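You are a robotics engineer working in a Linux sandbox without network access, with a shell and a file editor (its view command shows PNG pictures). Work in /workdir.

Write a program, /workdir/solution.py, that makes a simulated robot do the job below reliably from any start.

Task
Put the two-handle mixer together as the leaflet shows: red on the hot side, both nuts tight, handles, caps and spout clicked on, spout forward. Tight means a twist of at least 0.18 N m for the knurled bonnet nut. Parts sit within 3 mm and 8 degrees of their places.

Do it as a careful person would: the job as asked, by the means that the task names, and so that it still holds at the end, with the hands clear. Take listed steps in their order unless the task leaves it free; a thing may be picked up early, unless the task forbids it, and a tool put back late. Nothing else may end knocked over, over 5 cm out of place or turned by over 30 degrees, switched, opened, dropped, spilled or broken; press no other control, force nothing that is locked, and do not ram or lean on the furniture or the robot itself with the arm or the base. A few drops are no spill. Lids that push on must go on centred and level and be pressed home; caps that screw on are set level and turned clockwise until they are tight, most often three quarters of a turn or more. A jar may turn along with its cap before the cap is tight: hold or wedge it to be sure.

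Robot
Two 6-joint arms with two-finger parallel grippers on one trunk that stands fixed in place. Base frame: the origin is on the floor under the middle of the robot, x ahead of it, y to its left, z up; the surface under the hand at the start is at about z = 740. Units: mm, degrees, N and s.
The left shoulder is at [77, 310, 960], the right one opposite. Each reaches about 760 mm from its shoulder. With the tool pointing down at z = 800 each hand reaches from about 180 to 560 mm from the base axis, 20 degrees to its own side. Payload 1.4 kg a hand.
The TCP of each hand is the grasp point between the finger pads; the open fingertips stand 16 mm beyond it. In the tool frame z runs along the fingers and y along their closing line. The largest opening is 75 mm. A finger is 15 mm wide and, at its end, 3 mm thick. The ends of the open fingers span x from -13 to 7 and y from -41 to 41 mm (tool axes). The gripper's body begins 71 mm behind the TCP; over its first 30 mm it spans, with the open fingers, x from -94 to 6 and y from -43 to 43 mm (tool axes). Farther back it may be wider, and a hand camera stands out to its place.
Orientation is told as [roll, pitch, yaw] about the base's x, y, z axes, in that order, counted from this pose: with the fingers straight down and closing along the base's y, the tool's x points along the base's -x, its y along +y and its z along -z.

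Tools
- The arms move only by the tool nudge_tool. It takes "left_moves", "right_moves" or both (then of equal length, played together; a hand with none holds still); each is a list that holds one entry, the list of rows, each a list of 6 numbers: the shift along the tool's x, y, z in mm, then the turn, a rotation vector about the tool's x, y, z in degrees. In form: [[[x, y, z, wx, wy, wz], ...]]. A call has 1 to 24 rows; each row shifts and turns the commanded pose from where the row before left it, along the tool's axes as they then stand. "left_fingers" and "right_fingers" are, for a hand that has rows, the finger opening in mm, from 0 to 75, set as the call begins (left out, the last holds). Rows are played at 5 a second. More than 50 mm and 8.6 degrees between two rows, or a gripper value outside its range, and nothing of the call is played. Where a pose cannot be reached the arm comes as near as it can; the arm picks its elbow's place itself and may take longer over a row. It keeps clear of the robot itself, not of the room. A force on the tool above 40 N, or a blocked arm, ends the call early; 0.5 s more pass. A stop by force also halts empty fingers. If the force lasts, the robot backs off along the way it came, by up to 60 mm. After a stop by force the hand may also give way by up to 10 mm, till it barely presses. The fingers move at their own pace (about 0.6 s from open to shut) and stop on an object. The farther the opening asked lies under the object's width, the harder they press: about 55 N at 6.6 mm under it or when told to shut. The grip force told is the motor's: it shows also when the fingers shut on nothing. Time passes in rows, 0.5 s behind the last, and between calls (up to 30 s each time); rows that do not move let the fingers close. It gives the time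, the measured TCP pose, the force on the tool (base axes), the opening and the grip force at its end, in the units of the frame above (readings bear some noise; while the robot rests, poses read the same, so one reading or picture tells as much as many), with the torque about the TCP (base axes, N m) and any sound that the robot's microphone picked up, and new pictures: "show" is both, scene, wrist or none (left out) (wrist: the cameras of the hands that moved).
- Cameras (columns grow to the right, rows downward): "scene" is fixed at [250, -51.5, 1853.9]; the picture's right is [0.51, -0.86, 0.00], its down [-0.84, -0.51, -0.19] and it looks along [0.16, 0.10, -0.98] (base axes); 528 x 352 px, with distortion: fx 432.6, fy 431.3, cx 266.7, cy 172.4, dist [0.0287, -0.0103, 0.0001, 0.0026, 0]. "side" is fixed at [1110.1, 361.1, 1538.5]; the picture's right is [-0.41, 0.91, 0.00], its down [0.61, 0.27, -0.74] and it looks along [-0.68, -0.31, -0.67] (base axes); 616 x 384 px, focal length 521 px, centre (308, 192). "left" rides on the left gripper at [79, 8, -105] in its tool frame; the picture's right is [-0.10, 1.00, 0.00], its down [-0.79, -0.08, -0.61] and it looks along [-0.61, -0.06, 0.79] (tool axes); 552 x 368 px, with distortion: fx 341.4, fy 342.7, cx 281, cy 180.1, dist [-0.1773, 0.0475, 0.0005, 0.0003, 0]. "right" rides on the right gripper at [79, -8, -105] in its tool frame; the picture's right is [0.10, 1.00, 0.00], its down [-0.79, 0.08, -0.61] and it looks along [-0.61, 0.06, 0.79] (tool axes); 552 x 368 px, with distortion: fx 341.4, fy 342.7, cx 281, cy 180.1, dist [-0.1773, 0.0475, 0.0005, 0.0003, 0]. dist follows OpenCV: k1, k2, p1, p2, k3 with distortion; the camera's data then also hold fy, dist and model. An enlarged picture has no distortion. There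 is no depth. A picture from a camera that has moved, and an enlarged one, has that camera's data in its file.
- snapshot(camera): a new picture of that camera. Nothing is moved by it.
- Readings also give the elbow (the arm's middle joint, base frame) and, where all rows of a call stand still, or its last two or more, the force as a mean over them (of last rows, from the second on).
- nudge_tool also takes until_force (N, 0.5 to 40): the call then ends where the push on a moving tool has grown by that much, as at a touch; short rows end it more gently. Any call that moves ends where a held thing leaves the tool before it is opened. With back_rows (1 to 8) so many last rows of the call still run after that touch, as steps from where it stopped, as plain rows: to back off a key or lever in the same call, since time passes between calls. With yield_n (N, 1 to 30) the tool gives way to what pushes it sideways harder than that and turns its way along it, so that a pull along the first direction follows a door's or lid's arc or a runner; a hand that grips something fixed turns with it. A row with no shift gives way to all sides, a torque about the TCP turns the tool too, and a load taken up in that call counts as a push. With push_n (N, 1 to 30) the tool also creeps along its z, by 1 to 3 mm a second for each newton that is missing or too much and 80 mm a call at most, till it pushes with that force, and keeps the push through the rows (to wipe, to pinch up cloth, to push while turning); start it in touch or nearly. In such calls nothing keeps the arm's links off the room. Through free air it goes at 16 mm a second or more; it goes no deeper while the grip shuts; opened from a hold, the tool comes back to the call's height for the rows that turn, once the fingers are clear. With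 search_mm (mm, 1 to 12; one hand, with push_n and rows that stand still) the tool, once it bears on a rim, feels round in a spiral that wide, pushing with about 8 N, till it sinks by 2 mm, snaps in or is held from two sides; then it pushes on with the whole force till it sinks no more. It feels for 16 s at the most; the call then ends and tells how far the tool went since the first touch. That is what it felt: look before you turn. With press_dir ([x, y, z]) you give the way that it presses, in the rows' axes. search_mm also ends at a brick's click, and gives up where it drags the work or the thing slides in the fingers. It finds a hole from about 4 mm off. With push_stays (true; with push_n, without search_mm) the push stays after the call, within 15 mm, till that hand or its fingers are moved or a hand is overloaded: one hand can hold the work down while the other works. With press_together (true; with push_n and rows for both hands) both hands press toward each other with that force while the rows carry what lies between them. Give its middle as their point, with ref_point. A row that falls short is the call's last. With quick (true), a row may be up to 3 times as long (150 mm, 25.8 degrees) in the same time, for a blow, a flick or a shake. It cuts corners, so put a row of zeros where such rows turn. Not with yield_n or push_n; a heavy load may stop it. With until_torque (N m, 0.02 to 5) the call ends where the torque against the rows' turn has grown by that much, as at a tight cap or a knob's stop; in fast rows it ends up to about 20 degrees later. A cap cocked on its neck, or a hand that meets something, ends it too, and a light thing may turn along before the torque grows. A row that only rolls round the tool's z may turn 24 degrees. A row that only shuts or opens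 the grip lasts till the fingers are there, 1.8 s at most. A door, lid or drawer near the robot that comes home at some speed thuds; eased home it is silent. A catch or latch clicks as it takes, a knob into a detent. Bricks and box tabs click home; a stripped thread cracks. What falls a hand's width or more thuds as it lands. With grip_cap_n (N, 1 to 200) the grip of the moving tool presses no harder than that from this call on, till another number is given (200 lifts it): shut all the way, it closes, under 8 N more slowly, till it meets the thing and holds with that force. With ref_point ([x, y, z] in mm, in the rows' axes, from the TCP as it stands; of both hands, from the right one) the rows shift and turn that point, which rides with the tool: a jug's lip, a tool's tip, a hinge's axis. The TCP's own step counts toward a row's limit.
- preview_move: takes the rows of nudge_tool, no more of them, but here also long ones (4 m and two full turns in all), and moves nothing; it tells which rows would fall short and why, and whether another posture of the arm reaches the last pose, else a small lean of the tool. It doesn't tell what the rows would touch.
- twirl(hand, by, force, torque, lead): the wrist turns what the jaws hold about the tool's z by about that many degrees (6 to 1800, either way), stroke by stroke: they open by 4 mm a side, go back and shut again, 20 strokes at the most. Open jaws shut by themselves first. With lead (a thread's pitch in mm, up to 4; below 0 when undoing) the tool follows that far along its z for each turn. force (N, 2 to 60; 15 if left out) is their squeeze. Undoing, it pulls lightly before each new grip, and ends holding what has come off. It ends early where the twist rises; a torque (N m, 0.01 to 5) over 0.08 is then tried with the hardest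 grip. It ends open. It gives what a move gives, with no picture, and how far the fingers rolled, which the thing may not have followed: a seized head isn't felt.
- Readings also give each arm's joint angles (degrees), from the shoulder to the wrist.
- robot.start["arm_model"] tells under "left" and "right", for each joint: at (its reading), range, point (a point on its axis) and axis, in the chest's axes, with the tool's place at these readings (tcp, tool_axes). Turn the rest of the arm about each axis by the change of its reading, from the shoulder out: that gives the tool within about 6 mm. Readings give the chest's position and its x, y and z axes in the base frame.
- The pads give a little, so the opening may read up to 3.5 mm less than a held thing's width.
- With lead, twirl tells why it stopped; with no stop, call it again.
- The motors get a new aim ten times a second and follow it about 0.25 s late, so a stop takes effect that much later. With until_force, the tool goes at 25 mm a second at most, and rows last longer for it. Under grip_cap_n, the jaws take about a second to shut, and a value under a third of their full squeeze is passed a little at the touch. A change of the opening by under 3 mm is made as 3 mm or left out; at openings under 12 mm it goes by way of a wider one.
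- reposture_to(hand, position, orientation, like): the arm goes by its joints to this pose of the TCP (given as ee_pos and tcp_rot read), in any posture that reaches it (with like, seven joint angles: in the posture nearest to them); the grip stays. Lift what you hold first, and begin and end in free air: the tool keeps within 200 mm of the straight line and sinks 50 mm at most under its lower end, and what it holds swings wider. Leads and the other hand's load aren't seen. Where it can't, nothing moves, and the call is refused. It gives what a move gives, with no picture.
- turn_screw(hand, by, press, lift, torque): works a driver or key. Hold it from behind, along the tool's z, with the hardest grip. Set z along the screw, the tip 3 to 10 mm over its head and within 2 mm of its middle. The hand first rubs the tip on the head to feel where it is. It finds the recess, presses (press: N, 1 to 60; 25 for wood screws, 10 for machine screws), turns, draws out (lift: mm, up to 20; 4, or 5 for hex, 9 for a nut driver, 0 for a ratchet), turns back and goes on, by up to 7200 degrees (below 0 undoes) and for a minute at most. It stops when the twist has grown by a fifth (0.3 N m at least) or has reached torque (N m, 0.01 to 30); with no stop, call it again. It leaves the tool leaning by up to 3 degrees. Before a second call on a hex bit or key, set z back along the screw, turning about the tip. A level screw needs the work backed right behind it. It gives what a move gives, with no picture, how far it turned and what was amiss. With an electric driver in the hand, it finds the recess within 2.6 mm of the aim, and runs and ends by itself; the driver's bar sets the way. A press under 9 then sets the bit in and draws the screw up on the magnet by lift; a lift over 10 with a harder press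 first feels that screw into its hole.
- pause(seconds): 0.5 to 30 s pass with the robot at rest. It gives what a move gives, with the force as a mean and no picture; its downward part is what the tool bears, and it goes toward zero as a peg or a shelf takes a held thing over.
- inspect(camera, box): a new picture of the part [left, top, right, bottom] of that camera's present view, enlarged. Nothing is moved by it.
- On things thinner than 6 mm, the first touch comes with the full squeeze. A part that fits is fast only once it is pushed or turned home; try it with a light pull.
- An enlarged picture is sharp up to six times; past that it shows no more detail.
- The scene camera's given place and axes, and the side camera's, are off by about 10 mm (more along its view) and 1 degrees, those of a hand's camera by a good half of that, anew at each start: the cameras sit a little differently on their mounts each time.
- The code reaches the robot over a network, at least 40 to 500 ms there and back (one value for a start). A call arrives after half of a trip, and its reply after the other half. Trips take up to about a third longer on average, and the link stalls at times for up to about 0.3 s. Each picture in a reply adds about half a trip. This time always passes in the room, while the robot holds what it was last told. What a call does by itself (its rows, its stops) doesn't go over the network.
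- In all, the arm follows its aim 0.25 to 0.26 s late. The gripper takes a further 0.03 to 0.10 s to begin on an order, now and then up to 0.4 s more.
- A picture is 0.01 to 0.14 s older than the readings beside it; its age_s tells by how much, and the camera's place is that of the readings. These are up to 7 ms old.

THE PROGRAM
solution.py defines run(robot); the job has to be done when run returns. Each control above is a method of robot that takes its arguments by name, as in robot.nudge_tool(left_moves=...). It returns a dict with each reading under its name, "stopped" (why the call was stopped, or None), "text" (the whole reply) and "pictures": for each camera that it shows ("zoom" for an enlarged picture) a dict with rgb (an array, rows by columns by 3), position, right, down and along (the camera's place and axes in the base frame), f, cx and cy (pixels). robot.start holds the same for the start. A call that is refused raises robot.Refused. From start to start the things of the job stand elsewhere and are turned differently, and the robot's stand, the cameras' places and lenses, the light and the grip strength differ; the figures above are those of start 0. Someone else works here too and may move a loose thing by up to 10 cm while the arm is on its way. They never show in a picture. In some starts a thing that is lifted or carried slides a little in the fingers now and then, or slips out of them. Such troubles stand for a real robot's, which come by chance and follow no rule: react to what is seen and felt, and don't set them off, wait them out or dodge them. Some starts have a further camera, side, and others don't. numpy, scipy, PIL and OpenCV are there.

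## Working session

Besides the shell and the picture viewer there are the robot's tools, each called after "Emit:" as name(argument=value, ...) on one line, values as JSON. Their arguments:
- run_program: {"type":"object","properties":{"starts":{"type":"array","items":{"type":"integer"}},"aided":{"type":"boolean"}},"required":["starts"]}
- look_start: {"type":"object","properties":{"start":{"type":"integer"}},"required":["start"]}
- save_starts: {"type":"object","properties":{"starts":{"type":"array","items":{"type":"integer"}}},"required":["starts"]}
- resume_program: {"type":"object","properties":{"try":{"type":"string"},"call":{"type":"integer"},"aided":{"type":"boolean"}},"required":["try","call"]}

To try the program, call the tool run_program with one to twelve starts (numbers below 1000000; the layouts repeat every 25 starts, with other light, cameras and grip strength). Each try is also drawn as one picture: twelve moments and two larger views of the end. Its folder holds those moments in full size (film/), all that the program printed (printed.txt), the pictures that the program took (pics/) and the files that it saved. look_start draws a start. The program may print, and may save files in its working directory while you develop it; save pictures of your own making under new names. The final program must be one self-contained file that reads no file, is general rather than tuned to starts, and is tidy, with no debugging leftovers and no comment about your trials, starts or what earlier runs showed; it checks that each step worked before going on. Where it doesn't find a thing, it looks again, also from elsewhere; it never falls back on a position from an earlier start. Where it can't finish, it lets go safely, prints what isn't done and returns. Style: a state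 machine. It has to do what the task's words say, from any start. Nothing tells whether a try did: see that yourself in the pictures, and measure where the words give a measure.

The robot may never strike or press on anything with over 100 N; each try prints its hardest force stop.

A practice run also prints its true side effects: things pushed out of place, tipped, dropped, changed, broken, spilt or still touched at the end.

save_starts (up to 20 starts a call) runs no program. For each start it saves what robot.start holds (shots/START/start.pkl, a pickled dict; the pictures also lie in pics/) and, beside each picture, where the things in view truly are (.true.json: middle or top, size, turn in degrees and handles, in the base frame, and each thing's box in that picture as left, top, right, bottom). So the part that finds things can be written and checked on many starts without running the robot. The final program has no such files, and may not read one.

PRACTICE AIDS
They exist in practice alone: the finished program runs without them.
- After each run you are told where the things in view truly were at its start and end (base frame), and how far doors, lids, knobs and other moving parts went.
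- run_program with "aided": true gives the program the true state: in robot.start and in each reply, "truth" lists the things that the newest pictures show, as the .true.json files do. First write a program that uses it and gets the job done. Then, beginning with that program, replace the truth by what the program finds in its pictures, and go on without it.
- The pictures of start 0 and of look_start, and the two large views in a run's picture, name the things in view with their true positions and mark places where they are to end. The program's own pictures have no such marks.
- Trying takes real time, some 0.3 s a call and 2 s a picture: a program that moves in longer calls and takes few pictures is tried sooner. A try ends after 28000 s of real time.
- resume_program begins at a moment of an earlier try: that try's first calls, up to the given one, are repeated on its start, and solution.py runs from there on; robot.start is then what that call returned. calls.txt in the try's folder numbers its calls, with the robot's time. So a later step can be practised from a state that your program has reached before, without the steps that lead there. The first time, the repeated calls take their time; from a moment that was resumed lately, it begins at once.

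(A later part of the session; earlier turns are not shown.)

```bash
cd /workdir; cat src/c_vision.py src/d_belief.py src/e_arm.py
```

```text
# ---------------------------------------------------------------- fitting shapes to pictures


def sample(image, pixels):
    pixels = pixels.astype(np.float32)
    return cv2.remap(image, pixels[..., 0], pixels[..., 1], cv2.INTER_LINEAR)


def edge_grain(image):
    """The way the edges run at each pixel, as cosine and sine of twice their angle."""
    gx, gy = (cv2.Sobel(image, cv2.CV_32F, *order, scale=1 / 8) for order in ((1, 0), (0, 1)))
    xx, yy, xy = (gx * gx).sum(2), (gy * gy).sum(2), (gx * gy).sum(2)
    peak = cv2.dilate(xx + yy, np.ones((3, 3))) + 25
    return np.dstack([(xx - yy) / peak, 2 * xy / peak])


class Picture:
    def __init__(self, data, camera):
        self.camera = camera
        self.image = cv2.GaussianBlur(np.asarray(data["rgb"], np.float32), (0, 0), 0.7)
        self.size = np.array(self.image.shape[1::-1])
        self.focal = np.array([data["f"], data.get("fy", data["f"])])
        self.centre = np.array([data["cx"], data["cy"]])
        self.lens = np.array(data.get("dist", np.zeros(5)), float)
        self.grains = {}

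    def project(self, points):
        """The pixels of points given in the camera's frame."""
        ray = points[..., :2] / np.maximum(points[..., 2:], 1.0)
        ray = ray / np.maximum(1, length(ray)[..., None] / 1.5)
        x, y = ray[..., 0], ray[..., 1]
        r2, (k1, k2, p1, p2, _) = x * x + y * y, self.lens
        scale = 1 + k1 * r2 + k2 * r2 * r2
        bent = np.stack([x * scale + 2 * p1 * x * y + p2 * (r2 + 2 * x * x),
                         y * scale + p1 * (r2 + 2 * y * y) + 2 * p2 * x * y], -1)
        return bent * self.focal + self.centre

    def shows(self, points, border=3):
        pixels = self.project(points)
        return (points[..., 2] > 20) & (pixels > border).all(-1) & (pixels < self.size - 1 - border).all(-1)

    def grain(self, blur):
        if not self.grains:
            self.grains[0] = edge_grain(self.image)
        if blur not in self.grains:
            self.grains[blur] = cv2.GaussianBlur(self.grains[0], (0, 0), blur) * math.hypot(1, blur)
        return self.grains[blur]


class Outline:
    """What a picture should show of a shape at pose T (in the camera's frame), behind the blockers."""

    def __init__(self, picture, shape, T, blockers):
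        eye = inverse(T)[:3, 3]
        points, along, trust = shape.contour(eye)
        seen = picture.shows(apply(T, points)) & (trust > 0)
        seen[seen] = ~shape.hides(points[seen], eye)
        for other, place in blockers:
            back = inverse(place)
            seen[seen] = ~other.hides(apply(back @ T, points[seen]), back[:3, 3], -0.4)
        self.points, self.trust = points[seen], trust[seen]
        spots = apply(T, self.points)
        self.pixels = picture.project(spots)
        way = unit(picture.project(apply(T, self.points + 0.1 * along[seen])) - self.pixels)
        self.normals = np.c_[-way[:, 1], way[:, 0]]
        self.grain = np.c_[self.normals[:, 0] ** 2 - self.normals[:, 1] ** 2, 2 * self.normals.prod(1)]
        motions = np.concatenate([np.tile(np.eye(3), (len(spots), 1, 1)), np.radians(np.cross(np.eye(3), self.points[:, None]))], 1)
        self.flow = (picture.project(spots[:, None] + 0.01 * motions @ T[:3, :3].T) - self.pixels[:, None]) * 100
        self.enough = len(spots) >= 14

    def agreement(self, picture, count):
        """How well the picture's edges run along the outline, which gains nothing by shrinking below count points."""
        if not self.enough:
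            return 0.0
        return float((sample(picture.grain(0), self.pixels[None])[0] * self.grain).sum() / max(len(self.points), 0.9 * count))


@dataclass
class Fit:
    T: np.ndarray          # the thing in the camera's frame
    weight: np.ndarray     # how firmly the edges fix each small motion of it
    pull: np.ndarray       # which way they would still draw it
    score: float

    def doubt(self, shape, picture):
        """The errors that tenths of a millimetre in the shape's sizes cause, mostly in distance and in tilt toward the camera."""
        middle, radius = shape.ball
        sight = middle - inverse(self.T)[:3, 3]
        axes = np.linalg.svd(sight[None])[2][1:] * 0.6 / radius
        errors = np.r_[[[*(0.2 * sight / radius), 0, 0, 0]], np.c_[np.cross(middle, axes), np.degrees(axes)]]
        return errors.T @ errors + np.eye(6) * max(0.08, 0.25 * length(sight) / picture.focal[0]) ** 2


def refine(picture, shape, T, expected, firmness, blockers, count):
    """Draws a pose onto the nearest edges, held by the expected pose, in which count edge points show."""
    for reach in (3, 2, 2):
        outline = Outline(picture, shape, T, blockers)
        if not outline.enough:
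            return Fit(T, np.zeros((6, 6)), np.zeros(6), 0.0)
        steps = np.arange(-reach - 1, reach + 1.1, 0.5)
        colours = sample(picture.image, outline.pixels[:, None] + outline.normals[:, None] * steps[:, None])
        change = length(colours[:, 2:] - colours[:, :-2])
        before, here, after = change[:, :-2], change[:, 1:-1], change[:, 2:]
        offsets = steps[2:-2] + 0.25 * (before - after) / np.minimum(before - 2 * here + after, -1e-3)
        strength = ((here >= before) & (here > after)) * here**3 / (here**2 + 64) / (here.max(1, keepdims=True) + 1e-3)
        A = np.einsum("nkc,nc->nk", outline.flow, outline.normals)
        move, rows, home = np.zeros(6), np.arange(len(A)), untwist(inverse(T) @ expected)
        for width in (0.6 * reach, 0.4 * reach, 0.3 * reach, 0.5):
            weights = strength / (1 + ((offsets - (A @ move)[:, None]) / width) ** 2) ** 2
            best = weights.argmax(1)
            weights = weights[rows, best] * outline.trust
            weight, pull = A.T @ (A * weights[:, None]), A.T @ (weights * offsets[rows, best])
            move = np.linalg.solve(weight + firmness, pull + firmness @ home)
        T = T @ twist(move)
    return Fit(T, weight, pull - weight @ move, Outline(picture, shape, T, blockers).agreement(picture, count))


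def locate(picture, shape, expected, spread, blockers=(), count=1200):
    """The pose that best explains the picture's edges, searched within the covariance spread."""
    outline = Outline(picture, shape, expected, blockers)
    if not outline.enough:
        return Fit(expected, np.zeros((6, 6)), np.zeros(6), 0.0)
    rng, firmness = np.random.default_rng(0), np.linalg.inv(spread)
    some = rng.permutation(len(outline.points))[:220]
    points, grain = outline.points[some].astype(np.float32), outline.grain[some].astype(np.float32)
    root = np.linalg.cholesky(spread)
    flow = np.swapaxes(outline.flow[some], 1, 2).reshape(-1, 6) @ root
    values, axes = np.linalg.eigh(flow.T @ flow / len(some))
    pixels, root = np.sqrt(np.maximum(values, 1e-9)), root @ axes
    guesses, span = np.r_[np.zeros((1, 6)), rng.normal(size=(count, 6)) * 1.2], pixels.max() / 4
    while True:
        moves = guesses @ root.T
        turns = expected[:3, :3] @ Rotation.from_rotvec(np.radians(moves[:, 3:])).as_matrix()
        spots = points @ np.swapaxes(turns, 1, 2).astype(np.float32) + apply(expected, moves[:, :3])[:, None].astype(np.float32)
        blur = max(b for b in (0, 1, 2, 3, 4, 6) if b <= span * 0.8)
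        scores = (sample(picture.grain(blur), picture.project(spots)) * grain).sum(2).mean(1) - 0.004 * (guesses**2).sum(1)
        best = []
        for i in np.argsort(-scores)[:300]:
            if len(best) < 24 and (not best or length((guesses[best] - guesses[i]) * pixels).min() > max(span * 0.7, 1.5)):
                best.append(i)
        guesses = guesses[best]
        if span < 1:
            break
        parents = guesses[(rng.random(count) ** 2 * len(best)).astype(int)]
        guesses = np.r_[guesses, parents + rng.normal(size=(count, 6)) * np.minimum(span / pixels, 0.6)]
        span *= 0.6

    def worth(fit):
        off = untwist(inverse(expected) @ fit.T)
        return fit.score - 0.004 * off @ firmness @ off

    starts = [expected] + [expected @ twist(root @ guess) for guess in guesses[:3]]
    return max((refine(picture, shape, T, expected, firmness, blockers, len(outline.points)) for T in starts), key=worth)


# ---------------------------------------------------------------- what is known, and how well


def about(point, sigmas, axes=np.eye(3)):
    """The covariance of a pose that errs by sigmas at some point of it, along and about some axes."""
    lever = np.kron(np.eye(2), axes)
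    lever[:3, 3:] = np.radians(np.cross(np.eye(3), point)) @ axes
    return lever @ np.diag(np.square(sigmas)) @ lever.T


class Belief:
    """A Kalman filter over the small errors of all frames."""

    def __init__(self):
        self.mean, self.cov = np.zeros(0), np.zeros((0, 0))

    def add(self, sigmas):
        slots = np.arange(len(sigmas)) + len(self.mean)
        self.mean, self.cov = np.r_[self.mean, np.zeros(len(sigmas))], np.pad(self.cov, (0, len(sigmas)))
        self.loosen(slots, sigmas)
        return slots

    def loosen(self, slots, errors):
        """Adds errors, given as standard deviations or as a covariance."""
        self.cov[np.ix_(slots, slots)] += errors if np.ndim(errors) == 2 else np.diag(np.square(errors))

    def save(self):
        return self.mean.copy(), self.cov.copy()

    def restore(self, saved):
        self.mean, self.cov = saved[0].copy(), saved[1].copy()

    def fade(self, slots, keep, sigmas):
        """Lets errors be partly forgotten and drawn anew."""
        self.mean[slots] *= keep
        self.cov[slots] *= np.reshape(keep, (-1, 1))
        self.cov[:, slots] *= keep
        self.loosen(slots, np.sqrt(1 - np.square(keep)) * sigmas)

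    def relation(self, a, b, state=None):
        """Frame b as seen from frame a (None: the room), and how that changes with the state."""
        state = self.mean if state is None else state
        A, B = np.eye(4) if a is None else a.at(state), b.at(state)
        T = inverse(A) @ B
        slope = np.zeros((6, len(state)))
        of_a, of_b = set() if a is None else a.depends(), b.depends()
        for slot in of_a ^ of_b:
            nudged = state.copy()
            nudged[slot] += 0.01
            D = inverse(T) @ (inverse(a.at(nudged)) @ B if slot in of_a else inverse(A) @ b.at(nudged))
            slope[:, slot] = np.r_[D[:3, 3], np.degrees([D[2, 1] - D[1, 2], D[0, 2] - D[2, 0], D[1, 0] - D[0, 1]]) / 2] * 100
        return T, slope

    def spread(self, a, b):
        T, slope = self.relation(a, b)
        return T, slope @ self.cov @ slope.T

    def surprise(self, a, b, fit, doubt):
        """The squared distance, in standard deviations, of a fit from what was believed."""
        T, spread = self.spread(a, b)
        spread = spread + doubt
        pull = fit.pull - fit.weight @ untwist(inverse(fit.T) @ T)
        move = np.linalg.solve(fit.weight + np.linalg.inv(spread), pull)
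        return float(move @ np.linalg.solve(spread, move))

    def update(self, a, b, fit, doubt):
        soften = np.linalg.inv(np.eye(6) + fit.weight @ doubt)
        weight, pull, state = soften @ fit.weight, soften @ fit.pull, self.mean
        for _ in range(4):
            T, slope = self.relation(a, b, state)
            off = untwist(inverse(fit.T) @ T) - slope @ (state - self.mean)
            gain = self.cov @ slope.T @ np.linalg.inv(np.eye(6) + weight @ slope @ self.cov @ slope.T)
            last, state = state, self.mean + gain @ (pull - weight @ off)
            if np.abs(state - last).max() < 0.5:
                break
        self.mean = state
        self.cov = self.cov - gain @ weight @ slope @ self.cov
        self.cov = (self.cov + self.cov.T) / 2


class Frame:
    """A pose that rides on a parent frame (None: the room), with six errors in the belief."""

    def __init__(self, belief, parent, base, sigmas):
        self.belief, self.parent, self.base = belief, parent, base
        self.slots = belief.add(sigmas)

    def at(self, state):
        local = self.base @ twist(state[self.slots])
        return local if self.parent is None else self.parent.at(state) @ local

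    def depends(self):
        return set(self.slots) | (set() if self.parent is None else self.parent.depends())

    @property
    def T(self):
        return self.at(self.belief.mean)

    @property
    def local(self):
        return self.base @ twist(self.belief.mean[self.slots])

    def put(self, parent, base, errors):
        """Forgets the old pose."""
        self.parent, self.base = parent, base
        self.belief.fade(self.slots, np.zeros(6), np.zeros(6))
        self.loosen(errors)

    def loosen(self, errors):
        self.belief.loosen(self.slots, errors)

    def hand_over(self, parent, sigmas):
        """Makes the frame ride on another parent from where it is now."""
        belief = self.belief
        self.base, slope = belief.relation(parent, self)
        change = np.eye(len(belief.mean))
        change[self.slots] = slope
        self.parent, belief.mean[self.slots], belief.cov = parent, 0, change @ belief.cov @ change.T
        self.loosen(sigmas)


class Thing(Frame):
    def __init__(self, belief, name, shape, base, sigmas):
        super().__init__(belief, None, base, sigmas)
        self.name, self.shape = name, shape

    @property
    def skin(self):
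        return apply(self.T, self.shape.skin)

    def slid(self, size):
        """The errors of a thing that may have slid over the table; one that lies may also have rolled round."""
        T = self.T
        return about(self.shape.ball[0], [size, size, 0, 0, 0, size * (tilt(T) > UPRIGHT)], T[:3, :3].T)

# ---------------------------------------------------------------- the robot


class Link:
    """Calls the robot and keeps its latest readings."""

    def __init__(self, robot):
        self.robot, self.readings, self.arms, self.heard = robot, dict(robot.start), [], ""

    def __call__(self, tool, **arguments):
        reply = getattr(self.robot, tool)(**arguments)
        self.readings.update(reply)
        self.heard += f" {reply['heard']}" if reply.get("heard") else ""
        for arm in self.arms:
            arm.read()
        return reply

    def wait(self):
        """Waits till both arms have come to rest."""
        for _ in range(4):
            before = [arm.reading[:3, 3] for arm in self.arms]
            self("pause", seconds=0.5)
            if all(length(arm.reading[:3, 3] - place) < 0.35 for arm, place in zip(self.arms, before)):
                return


class Camera(Frame):
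    def __init__(self, link, belief, name, arm, sigmas):
        data = link.readings["pictures"][name]
        U, _, V = np.linalg.svd(np.c_[data["right"], data["down"], data["along"]])
        T = pose(U @ V, data["position"])
        super().__init__(belief, arm, T if arm is None else inverse(arm.reading) @ T, sigmas)
        self.link, self.name, self.first = link, name, Picture(data, self)

    def picture(self, reply=None):
        """The picture that came with a reply, or else a new one."""
        if not reply or self.name not in reply.get("pictures", {}):
            reply = self.link("snapshot", camera=self.name)
        return Picture(reply["pictures"][self.name], self)

    def enlarged(self, corner, size):
        corner = np.clip(corner, 0, self.first.size - size)
        reply = self.link("inspect", camera=self.name, box=[int(v) for v in (*corner, *(corner + size))])
        return Picture(reply["pictures"]["zoom"], self)

    def close_up(self, points, margin=12):
        """An enlarged picture of what lies round some points of the room."""
        pixels, whole = self.first.project(apply(inverse(self.T), points)), self.first.size
        size = whole * np.clip(((np.ptp(pixels, axis=0) + 2 * margin) / whole).max(), 0.17, 0.9)
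        return self.enlarged((pixels.min(0) + pixels.max(0) - size) / 2, size)


class Arm:
    """An arm that is told true poses; the belief turns them into what its motors must read."""

    SAG = np.array([0, 0.05, 0.18, 0.45, 1.1, 0])         # degrees for each N m
    PLAY = np.array([0.04, 0.06, 0.08, 0.2, 0.2, 0.3])

    def __init__(self, link, belief, name):
        self.link, self.belief, self.name, self.side = link, belief, name, SIDES[name]
        self.linkage = Linkage(self.side, link.readings["chest position"][2])
        self.offsets = belief.add([1, 1, 1, 2, 2, 3])
        self.sag = belief.add([0, 0.04, 0.1, 0.25, 0.4, 0])
        self.stand = belief.add([8, 8, 6])
        self.play = belief.add(self.PLAY)
        self.joints, self.lag, self.adrift = None, np.zeros(6), False
        self.read()
        self.command = self.reading
        self.camera = Camera(link, belief, name, self, [5.5, 5.5, 5.5, 0.4, 0.4, 0.4])
        link.arms.append(self)

    def value(self, key):
        return np.array(self.link.readings[f"{self.name}_{key}"], float)

    def read(self):
        self.reading = pose(Rotation.from_euler("xyz", self.value("tcp_rot"), degrees=True).as_matrix() @ DOWN, self.value("ee_pos"))
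        joints = self.linkage.solve(self.reading)[0]
        if self.joints is not None:
            self.belief.fade(self.play, np.exp(-np.abs(joints - self.joints).max() / 25) * np.ones(6), self.PLAY)
        self.joints, self.load = joints, self.linkage.weight(joints)
        self.gap = float(self.value("finger_gap"))

    def bend(self, state, load):
        return state[self.offsets] + state[self.play] + (self.SAG + state[self.sag]) * load

    def at(self, state):
        return shift(*state[self.stand]) @ self.linkage.forward(self.joints + self.bend(state, self.load))[0]

    def depends(self):
        return {*self.offsets, *self.sag[1:5], *self.stand, *self.play}

    @property
    def T(self):
        return self.at(self.belief.mean)

    def joints_for(self, T):
        joints = self.linkage.solve(shift(*-self.belief.mean[self.stand]) @ T)[0]
        return joints - self.bend(self.belief.mean, self.linkage.weight(joints))

    def room(self, T):
        """By how much a true pose stays within reach."""
        joints, room = self.linkage.solve(shift(*-self.belief.mean[self.stand]) @ T)
        joints = joints - self.belief.mean[self.offsets]
        return min(room, (joints - Linkage.LOW).min(), (Linkage.HIGH - joints).min())

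    def facing(self, place):
        return bearing(np.asarray(place)[:2] - self.linkage.foot[:2])

    def command_for(self, T, push=None, point=None):
        """The command under which the hand stays at T while it exerts push (force, torque) at point."""
        joints = self.joints_for(T) + self.lag
        if push is not None:
            torques = self.linkage.jacobian(joints, T[:3, 3] if point is None else point) @ push
            joints = joints + torques * (1 / Linkage.STIFFNESS + self.SAG)
        return self.linkage.forward(joints)[0]

    def drive(self, commands, fingers=None, show=None, **options):
        """Plays commands, one a row. Gives the last reply; its "stopped" tells of any early end."""
        for first in range(0, len(commands), 24):
            chunk = commands[first:first + 24]
            rows = [untwist(inverse(a) @ b).round(4).tolist() for a, b in zip([self.command] + chunk, chunk)]
            arguments = {f"{self.name}_moves": [rows], **options}
            if fingers is not None:
                arguments[f"{self.name}_fingers"] = float(np.clip(fingers, 0, 75))
            if show and first + 24 >= len(commands):
                arguments["show"] = show
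            reply = self.link("nudge_tool", **arguments)
            self.command = chunk[-1]
            if not reply["stopped"] and "out of reach" in reply["text"]:
                reply["stopped"] = "out of reach"
            if reply["stopped"]:
                self.command, self.lag, self.adrift = self.reading, np.zeros(6), True
                break
        return reply

    def anchor(self):
        """Rows count from the commanded pose, which a stop leaves only roughly known. This sets it anew, in free air."""
        self.command, self.adrift = self.reading, False
        self.link("reposture_to", hand=self.name, position=self.value("ee_pos").tolist(),
                  orientation=self.value("tcp_rot").tolist(), like=self.value("joint angles").tolist())

    def swing(self, A, B):
        """Some poses on the way from A to B along which all joints turn evenly, and so stay inside their limits."""
        stand = shift(*self.belief.mean[self.stand])
        a, b = (self.linkage.solve(inverse(stand) @ T)[0] for T in (A, B))
        return [stand @ self.linkage.forward(joints)[0] for joints in np.linspace(a, b, int(np.abs(b - a).max() / 20) + 2)[1:-1]] + [B]

    def move(self, *targets, step=25, turn=8, rest=0, push=None, point=None, **options):
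        """Goes straight from pose to pose; a pose given twice is not cut short."""
        commands = [self.command]
        for T in targets:
            commands += between(commands[-1], self.command_for(T, push, point), step, turn)
        return self.drive(commands[1:] + [commands[-1]] * rest, **options)

    def stay(self, rows=3, **options):
        return self.drive([self.command] * rows, **options)

    def miss(self, T, point=(0, 0, 0)):
        """How far a point of the hand lies from where the pose T would put it."""
        return apply(self.T, point) - apply(T, point)

    def trim(self, T, point, gain):
        """Works off a small sideways miss with the wrist, which sticks less than the big joints."""
        levers = 1000 * self.linkage.jacobian(self.joints, apply(self.reading, point))[3:5, :2]
        self.lag[3:5] -= gain * np.degrees(np.linalg.solve(levers.T, self.miss(T, point)[:2])).clip(-0.8, 0.8)

    def settle(self, T, point, across=0.5, upright=1.5, tries=8):
        """Works against the joints' friction till a point of the hand is where the pose T puts it."""
        for count in range(tries + 1):
            miss = self.miss(T, point)
            if length(miss[:2]) < across and abs(miss[2]) < upright or count == tries:
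                dbg('settle', count, miss.round(1), self.lag.round(1))
                return miss
            if length(miss[:2]) < 3 and abs(miss[2]) < upright:
                self.trim(T, point, 0.9)
            else:
                self.lag = np.clip(self.lag + 0.7 * (self.joints_for(T) - self.joints), -2.5, 2.5)
            self.move(T, step=3, rest=1)
```

```bash
cd /workdir; cat src/f_bench.py src/g_survey.py
```

```text
# ---------------------------------------------------------------- the bench: looking and finding ways


class Trouble(Exception):
    """A step that did not work."""


TIP = np.array([0, 0, 16.0])
FIXTURES = (Shape().hull(box((700, -450, TABLE), (900, 450, TABLE + 260)))     # the leaflet,
            .hull(box((-100, -430, TABLE), (160, 430, 855)))                   # the robot's beam
            .hull(box((-100, -350, TABLE), (100, 350, 1000))))                 # and what stands on it


class Bench:
    """The arms, the things on the table, and how to look at them and move between them."""

    def __init__(self, robot):
        self.link, self.belief = Link(robot), Belief()
        self.arms = {name: Arm(self.link, self.belief, name) for name in SIDES}
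        self.scene = Camera(self.link, self.belief, "scene", None, [10, 10, 15, 1, 1, 1])
        self.things = {}

    # looking

    def note(self, name, shape, T, sigmas, camera):
        """Enters a thing where a camera shows it: as sure as sigmas against that camera, and no surer in the room."""
        if name not in self.things:
            self.things[name] = Thing(self.belief, name, shape, T, np.zeros(6))
        thing, seen = self.things[name], inverse(camera.T) @ T
        thing.put(None, T, about((0, 0, 0), [100, 100, *sigmas[2:]], T[:3, :3].T))
        sight, weight = unit(inverse(seen)[:3, 3]), np.zeros((6, 6))
        weight[:3, :3] = (np.eye(3) - np.outer(sight, sight)) / sigmas[0] ** 2
        self.belief.update(camera, thing, Fit(seen, weight, np.zeros(6), 1.0), np.zeros((6, 6)))
        return thing

    def blockers(self, picture, thing, T):
        """The things that may stand between a picture's camera and a thing."""
        back, found = inverse(picture.camera.T), []
        middle, radius = thing.shape.ball
        middle = apply(T, middle)
        for other in self.things.values():
            place = back @ other.T
            centre, size = other.shape.ball
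            centre = apply(place, centre)
            along = np.clip(centre @ middle / (middle @ middle), 0, 1)
            if other is not thing and length(centre - along * middle) < size + radius:
                found.append((other.shape, place))
        return found + [(finger_shape(round(arm.gap, 1)), back @ arm.T) for arm in self.arms.values()]

    def fit(self, picture, thing, least):
        """Fits a thing to a picture and learns from it. Gives the fit's score, or 0 if it is poor or far-fetched."""
        T, spread = self.belief.spread(picture.camera, thing)
        fit = locate(picture, thing.shape, T, 1.5 * spread + 0.09 * np.eye(6), self.blockers(picture, thing, T))
        doubt = fit.doubt(thing.shape, picture)
        if fit.score < least or self.belief.surprise(picture.camera, thing, fit, doubt) > 22:
            return 0.0
        self.belief.update(picture.camera, thing, fit, doubt)
        return fit.score

    def see(self, pictures, thing, loose=None, least=0.3):
        """Learns a thing's pose from pictures, and gives their mean score. With loose, it may have moved by so much."""
        before = self.belief.save()
        best = np.mean([self.fit(picture, thing, least) for picture in pictures]), self.belief.save()
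        wanted = best[0] + 0.07 / len(pictures)
        for first in range(len(pictures) if loose is not None and wanted < 0.62 else 0):
            self.belief.restore(before)
            thing.loosen(loose)
            score = np.mean([self.fit(picture, thing, least) for picture in pictures[first:] + pictures[:first]])
            if score > wanted:
                best, wanted = (score, self.belief.save()), score
        self.belief.restore(best[1])
        return best[0]

    def see_fingers(self, arm, picture):
        T, spread = self.belief.spread(arm.camera, arm)
        fit = locate(picture, finger_shape(arm.gap), T, spread + np.eye(6) * 0.05)
        if fit.score > 0.45:
            self.belief.update(arm.camera, arm, fit, np.eye(6) * 0.08**2)
        return fit.score > 0.45

    # finding ways

    def clearance(self, arm, poses, gap=None, ignore=(), floor=True, load=None):
        """For each pose, how near the hand, and what it carries, would come to anything (30 at most)."""
        hand = hand_shape(round(arm.gap if gap is None else gap), arm.side)
        corners = np.concatenate(hand.faces)
        if load is not None:
            corners = np.r_[corners, apply(load.local, load.shape.skin[::3])]
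        low, high = corners.min(0) - 30, corners.max(0) + 30
        points = [thing.skin for thing in self.things.values() if thing not in ignore and thing.parent is not arm]
        if self.other(arm) not in ignore:
            points.append(apply(self.other(arm).T, hand_shape(75, -arm.side).skin[::3]))
        points = np.concatenate(points)
        least = []
        for T in poses:
            near, placed = apply(inverse(T), points), apply(T, corners)
            near = near[((near > low) & (near < high)).all(1)]
            gaps = [hand.distance(near), FIXTURES.distance(placed), placed[:, 2] - TABLE if floor else [], [30]]
            if load is not None:
                near = apply(inverse(load.local), near)
                middle, radius = load.shape.ball
                gaps.append(load.shape.distance(near[length(near - middle) < radius + 30]))
            least.append(np.concatenate(gaps).min())
        return np.array(least)

    def carried(self, arm):
        return next((thing for thing in self.things.values() if thing.parent is arm), None)

    def route(self, arm, goal, gap=None):
        """The corners of a clear way to the goal that stays within reach, or None."""
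        start, load, best = arm.T, self.carried(arm), (-np.inf, None)

        def raised(T, height):
            T = shift(z=max(height - T[2, 3], 0)) @ T
            for _ in range(30):
                if arm.room(T) > 8:
                    break
                T = shift(*(5 * unit(arm.linkage.foot[:2] - T[:2, 3]))) @ T
            return T

        ends = self.clearance(arm, [start, goal], gap, load=load)
        low = min(start[2, 3], goal[2, 3])
        for rise in (0, 25, 50, 80, 110, 150, 190, 230):
            first, last = (raised(T, low + rise) if rise and T[2, 3] < low + rise else T for T in (start, goal))
            corners = [first] * 2 * (first is not start) + arm.swing(first, last) + [last, goal] * (last is not goal)
            way = [T for a, b in zip([start] + corners, corners) for T in between(a, b, 10, 6)]
            from_ends = np.array([[length(untwist(inverse(T) @ end)) for end in (start, goal)] for T in way])
            wanted = np.minimum(18, (ends - 1 + 0.25 * from_ends).min(1))
            reach = min(arm.room(T) for T in way[::2]) - min(4, arm.room(start) - 1)
            worth = min((self.clearance(arm, way, gap, load=load) - wanted).min(), 5 * reach)
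            if worth > best[0]:
                best = worth, corners
            if worth >= 0:
                break
        return best[1] if best[0] > -10 else None

    def travel(self, arm, goal, fingers=None, **options):
        if arm.adrift and self.clearance(arm, [arm.T], load=self.carried(arm))[0] > 15:
            arm.anchor()
        arm.lag = np.zeros(6)
        corners = self.route(arm, goal, max(arm.gap, fingers or 0))
        if not corners:
            raise Trouble(f"the {arm.name} hand finds no clear way")
        reply = arm.move(*corners, fingers=fingers, **options)
        if reply["stopped"]:
            raise Trouble(f"the {arm.name} hand was stopped on its way")
        return reply

    def park(self, arm):
        home = pose(aim(20 * arm.side, 0), (240, 450 * arm.side, TABLE + 235))
        if length(arm.T[:3, 3] - home[:3, 3]) > 45:
            self.travel(arm, home, step=40)

    def park_both(self):
        for arm in sorted(self.arms.values(), key=lambda arm: -arm.T[2, 3]):
            self.park(arm)

    def other(self, arm):
        return next(other for other in self.arms.values() if other is not arm)

    def watch(self, arm, points, ignore, yaws, leans):
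        """Sets a free hand's camera to see some points past the things round them, from its own side; gives the picture."""
        target, choices = points.mean(0), []
        around = [(thing.shape, inverse(thing.T)) for thing in self.things.values() if thing not in ignore]
        sight = unit(self.other(arm).camera.T[:3, 3] - target)
        for yaw in np.array(yaws) * arm.side:
            for lean in leans:
                eye = apply(self.viewpoint(arm, target, yaw, lean, 400), arm.camera.local[:3, 3])
                hidden = sum(shape.hides(apply(back, points), apply(back, eye), -inset).mean() for shape, back in around for inset in (1, 6))
                cost = 30 * hidden + 10 * (unit(eye - target) @ sight) ** 2 + 0.1 * abs(yaw + 70 * arm.side) + 0.2 * abs(lean - leans[0])
                choices.append((cost, (yaw - arm.facing(target), lean, 400)))
        return self.view(arm, target, [choice for _, choice in sorted(choices)], 75)

    def viewpoint(self, arm, target, yaw, lean, distance):
        """The hand's pose from which its camera sees a point, a little in front of the fingers."""
        R, mount = aim(yaw, lean), arm.camera.local
        return pose(R, target - R @ apply(mount, distance * unit(np.array([0, -0.17, 1]))))

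    def view(self, arm, target, choices, fingers=None):
        """Goes to the first free viewpoint of the choices (yaw from the arm's own, lean, distance); gives its picture."""
        for yaw, lean, distance in choices:
            T = self.viewpoint(arm, target, arm.facing(target) + yaw, lean, distance)
            if arm.room(T) > 12 and self.clearance(arm, [T], fingers)[0] > 25 and self.route(arm, T, fingers):
                return arm.camera.picture(self.travel(arm, T, fingers, step=35, rest=3, show="wrist"))
        return None

    def close_in(self, arm, thing, hold, gap):
        """Brings the open fingers round a thing; hold() gives their pose from what is known of it."""
        reply = self.travel(arm, hold() @ shift(z=-45), gap, rest=3, show="wrist")
        for back in (32, 14, 0):
            if back and not self.see([arm.camera.picture(reply)], thing, thing.slid(8)):
                raise Trouble(f"the {thing.name} is not where it was")
            T, reply = hold() @ shift(z=-back), None
            if arm.move(T, step=6, rest=1)["stopped"] or length(arm.settle(T, TIP, 1.3 + back / 20, 1.5 + back / 10, 4)) > 6:
                raise Trouble(f"the fingers do not get round the {thing.name}")

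    def withdraw(self, arm):
        """Opens a hand a little and takes it straight out of whatever it is near."""
        if self.clearance(arm, [arm.T])[0] < 15:
            arm.lag = np.zeros(6)
            arm.move(arm.T, step=6, rest=3, fingers=arm.gap + 12)
            back = arm.T @ shift(z=-15)
            arm.move(back, back, shift(z=30) @ back, step=8)


# ---------------------------------------------------------------- finding things on the table

CORNER, EXTENT = np.array([140, -680]), np.array([560, 1240])
HUES = {"red": (358, 18, 0.45), "blue": (219, 20, 0.25), "green": (127, 32, 0.3), "teal": (180, 20, 0.4), "brass": (48, 13, 0.3)}
PAINTS = {"hot": "red", "cold": "blue"}

# From above: the height of a part's top face, the radii of its edges, the colours between two radii, and the usual score.
LOOKS = {
    "handle": (31, [21.2], [("paint", 0, 6), ("pale", 11, 19)], 0.52),
    "bell": (49, [18.2, 6.6], [("pale", 8, 16)], 0.61),
    "nut": (17, [15.9, 6.5], [("black", 0, 5), ("bright", 8, 14)], 0.68),
    "cartridge": (28, [11.4], [("brass", 6, 11), ("paint", 0, 8)], 0.25),
    "cap": (15, [10.7], [("paint", 5, 9)], 0.55),
    "seat": (8, [8.1], [("black", 0, 7), ("bright", 11, 15)], 0.57),
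}


def ramp(value, zero, one):
    return np.clip((value - zero) / (one - zero), 0, 1)


class Plan:
    """What undistorted pictures show at some height, seen from above at one pixel a millimetre."""

    def __init__(self, pictures, height):
        image = np.full((*EXTENT, 3), 128, np.float32)
        for picture in pictures:
            T = inverse(picture.camera.T) @ shift(*CORNER, TABLE + height)
            lens = np.r_[np.c_[np.diag(picture.focal), picture.centre], [UP]]
            cv2.warpPerspective(picture.image, lens @ T[:3, [1, 0, 3]], image.shape[1::-1], image,
                                cv2.INTER_LINEAR | cv2.WARP_INVERSE_MAP, cv2.BORDER_TRANSPARENT)
        self.image, self.hsv = image, cv2.split(cv2.cvtColor(image / 255, cv2.COLOR_RGB2HSV))

    def colour(self, name):
        hue, saturation, value = self.hsv
        if name == "black":
            return ramp(value, 0.4, 0.25) * ramp(saturation * value, 0.15, 0.08)
        if name == "bright":
            return ramp(value, 0.2, 0.35)
        if name == "pale":
            return ramp(saturation, 0.3, 0.2) * ramp(value, 0.3, 0.4)
        middle, width, least = HUES[name]
        return ramp(np.abs(wrap(hue - middle)), width, 0.6 * width) * ramp(saturation, least, least + 0.1) * ramp(value, 0.1, 0.2)

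    def share(self, colour, inner, outer):
        """For each pixel, how much of the band round it has the colour."""
        radius = np.hypot(*np.mgrid[-outer:outer + 1, -outer:outer + 1])
        band = (radius >= inner) & (radius <= outer)
        return cv2.filter2D(self.colour(colour), -1, band / band.sum()).clip(0)

    def roundness(self, radius):
        """For each pixel, how well edges run round it at this radius."""
        y, x = np.mgrid[-24:25, -24:25]
        band, angle = np.exp(-((np.hypot(x, y) - radius) / 0.9) ** 2), 2 * np.arctan2(y, x)
        return sum(cv2.filter2D(self.grain[..., i], -1, wave(angle) * band / band.sum())
                   for i, wave in enumerate((np.cos, np.sin))).clip(0)

    @cached_property
    def grain(self):
        return edge_grain(self.image)

    @staticmethod
    def peaks(score, least):
        """The best places of a score, each as (score, xy)."""
        spots = np.argwhere((score == cv2.dilate(score, np.ones((15, 15)))) & (score > least))
        return sorted(((score[tuple(spot)], CORNER + spot) for spot in spots), key=lambda peak: -peak[0])[:10]

    def parts(self, kind, paint):
        _, radii, bands, usual = LOOKS[kind]
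        edges = np.prod([self.roundness(radius) for radius in radii], 0) ** (1 / len(radii))
        shares = [ramp(self.share(paint if colour == "paint" else colour, *band), 0, 0.7) for colour, *band in bands]
        return self.peaks(edges * np.sqrt(np.prod(shares, 0)) / usual, 0.5)

    def trays(self, colour):
        """Both ways that the tray of this colour may lie."""
        mask = cv2.morphologyEx((self.colour(colour) > 0.5).astype(np.uint8), cv2.MORPH_OPEN, np.ones((5, 5)))
        outlines = [each for each in cv2.findContours(mask, cv2.RETR_EXTERNAL, cv2.CHAIN_APPROX_SIMPLE)[0] if cv2.contourArea(each) > 20000]
        if not outlines:
            return []
        middle, size, angle = cv2.minAreaRect(max(outlines, key=cv2.contourArea)[..., ::-1].copy())
        return [flat(*(CORNER + middle), TABLE, angle + 90 * (size[0] > size[1]) + turn) for turn in (0, 180)]

    def bodies(self):
        """The poses of the body that a red and a blue patch, taken for its labels, would give."""
        reds, blues = (self.peaks(cv2.GaussianBlur(self.colour(colour), (0, 0), 12), 0.08) for colour in PAINTS.values())
        pairs = [(abs(length(blue - red) - 152), red, blue) for _, red in reds for _, blue in blues]
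        return [flat(*(red + blue) / 2, TABLE, bearing(blue - red)) @ shift(y=42.7)
                for miss, red, blue in sorted(pairs, key=lambda pair: pair[0]) if miss < 20]


def kind_of(name):
    return name.split()[-1]


class Surveyor:
    """Finds the body, the trays and the parts that stand where they can be taken."""

    def __init__(self, bench):
        self.bench, self.things, self.pictures = bench, bench.things, []
        self.before = {}         # for each part, the last pictures in which it stood undisturbed
        self.doubtful = set()    # the parts that have moved since, and may no longer stand upright

    def tiles(self):
        """Enlarged pictures that cover the scene camera's view."""
        camera = self.bench.scene
        size = camera.first.size // 4
        return [camera.enlarged(size * cell - 2, size + 4) for cell in np.ndindex(4, 4)]

    def looks(self):
        """Pictures of the table: first the scene camera's, then the free hands', one region after another."""
        bench = self.bench
        yield self.pictures
        for arm in bench.arms.values():
            for x, y in [] if bench.carried(arm) else [(480, 0), (330, 0), (480, 250), (330, 250), (330, 480)]:
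                bench.park(bench.other(arm))
                views = [(yaw * arm.side, lean, 380) for lean in range(-10, 40, 10) for yaw in (0, -40, 40)]
                if bench.view(arm, np.array([x, y * arm.side, TABLE]), views, 75):
                    yield [arm.camera.enlarged((0, 0), arm.camera.first.size)]

    def find_body(self):
        bench, body = self.bench, self.things.get("body")
        if body and bench.see([bench.scene.close_up(body.skin, 4)], body, body.slid(8)):
            return True
        for pictures in self.looks():
            camera = pictures[0].camera
            for T in Plan(pictures, 37.6).bodies()[:3]:
                body = bench.note("body", BODY, T, [3, 3, 0, 0, 0, 3], camera)
                if bench.see([camera.close_up(body.skin, 4)], body):
                    return True
        return False

    def footing(self, place, radius):
        """How high a part stands at a place, and how far that may be off in height and tilt."""
        for height, size in ((49.5, (105, 30)), (35.5, (125, 55))):
            if (np.abs(apply(inverse(self.things["body"].T), (*place, TABLE))[:2]) < size).all():
                return TABLE + height, [4, 9, 9]
        for colour in SOCKETS.keys() & self.things.keys():
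            inside = ((108, 118) - np.abs(apply(inverse(self.things[colour].T), (*place, TABLE))[:2])).min()
            if abs(inside) < radius + 3:
                return TABLE + TRAY_FLOOR * (inside > 0), [2.5, 9, 9]
            if inside > 0:
                return TABLE + TRAY_FLOOR, [0.3, 1, 1]
        return TABLE, [0.3, 1, 1]

    def standing_parts(self, names):
        """The places beside the body where the named parts may stand, by kind and colour, the likeliest first."""
        peaks, taken, found = [], [], defaultdict(list)
        for kind in LOOKS.keys() & map(kind_of, names):
            height, radii, bands, _ = LOOKS[kind]
            plan = Plan(self.pictures, height + 2)
            for side in PAINTS if any(band[0] == "paint" for band in bands) else [""]:
                peaks += [(score, place, radii[0], f"{side} {kind}".strip()) for score, place in plan.parts(kind, PAINTS.get(side))]
        for _, place, radius, label in sorted(peaks, key=lambda peak: -peak[0]):
            beside = place[0] > 165 and self.footing(place, radius)[0] < TABLE + 10
            if beside and all(length(place - other) > size + radius - 4 for other, size in taken):
                found[label].append(place)
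                taken.append((place, radius))
        return dict(found)

    def find_trays(self, found):
        plan, cartridges = Plan(self.pictures, 9), found.get("hot cartridge", []) + found.get("cold cartridge", [])
        for colour, sockets in SOCKETS.items():
            socket, poses = (*next(iter(sockets.values())), 0), plan.trays(colour)
            if colour in self.things:
                poses = [T for T in poses if T[:3, 0] @ self.things[colour].T[:3, 0] > 0]
            if poses:
                T = min(poses, key=lambda T: min([length(apply(T, socket)[:2] - place) for place in cartridges] + [30 - T[0, 1]]))
                self.bench.note(colour, tray_shape(colour), T, [2, 2, 0, 0, 0, 1], self.bench.scene)

    def allot(self, found, names):
        """Gives each part its place: the old one if that is still taken, else one of the likeliest; the hot ones get the left ones."""
        places = {}
        for label, spots in found.items():
            wanting = [name for name in names if label in (name, kind_of(name))]
            for name in (self.things.keys() & wanting) - self.doubtful:
                places.update({name: spot for spot in spots if length(spot - self.things[name].T[:2, 3]) < 8})
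            wanting = [name for name in wanting if name not in places]
            spots = [spot for spot in spots if all(spot is not place for place in places.values())][:len(wanting)]
            if len(spots) == 1 and spots[0][1] < 0:
                wanting.reverse()
            places.update(zip(wanting, sorted(spots, key=lambda spot: -spot[1])))
            self.doubtful |= self.before.keys() & wanting
        return places

    def find_parts(self, found, names):
        """Enters the named parts that stand in the pictures or that a tray should hold, and gives their names."""
        places = self.allot(found, names)
        for name, place in places.items():
            height, sigmas = self.footing(place, LOOKS[kind_of(name)][1][0])
            self.bench.note(name, SHAPES[kind_of(name)], flat(*place, height), [1.5, 1.5, *sigmas, 3], self.bench.scene)
        for name, colour in (("rod", "green"), ("spout", "teal")):
            if name in names and colour in self.things:
                places[name] = self.things[colour].T @ shift(*SOCKETS[colour][name], TRAY_FLOOR)
                self.bench.note(name, SHAPES[name], places[name], [2, 2, 1, 2, 2, 4], self.bench.scene)
        return set(places)

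    def survey(self, names):
        """Looks over the whole table for the body and the named parts; forgets those that it does not find."""
        self.bench.park_both()
        self.pictures = self.tiles()
        if not self.find_body():
            raise Trouble("the body is not to be seen")
        found = self.standing_parts(names)
        self.find_trays(found)
        seen = self.find_parts(found, names)
        dbg('body', Hauler(self.bench).place.round(1), {k: [p.tolist() for p in v] for k, v in found.items()}, 'missing', set(names) - seen, 'doubtful', self.doubtful & set(names))
        self.before.update(dict.fromkeys(seen - self.doubtful, self.pictures))
        for name in set(names) - seen:
            self.things.pop(name, None)
            self.doubtful.add(name)

    def brightness(self, well):
        """How bright a well looks inside from above."""
        bench, body = self.bench, self.things["body"]
        bench.park_both()
        picture = bench.scene.close_up(body.skin, 4)
        bench.see([picture], body, body.slid(8))
        spots = apply(inverse(bench.scene.T) @ body.T, np.concatenate([circle(radius, 82, well) for radius in (2, 4, 6)]))
        dbg('well', well, np.median(sample(picture.image, picture.project(spots)[None]).max(2)))
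        return np.median(sample(picture.image, picture.project(spots)[None]).max(2))
```

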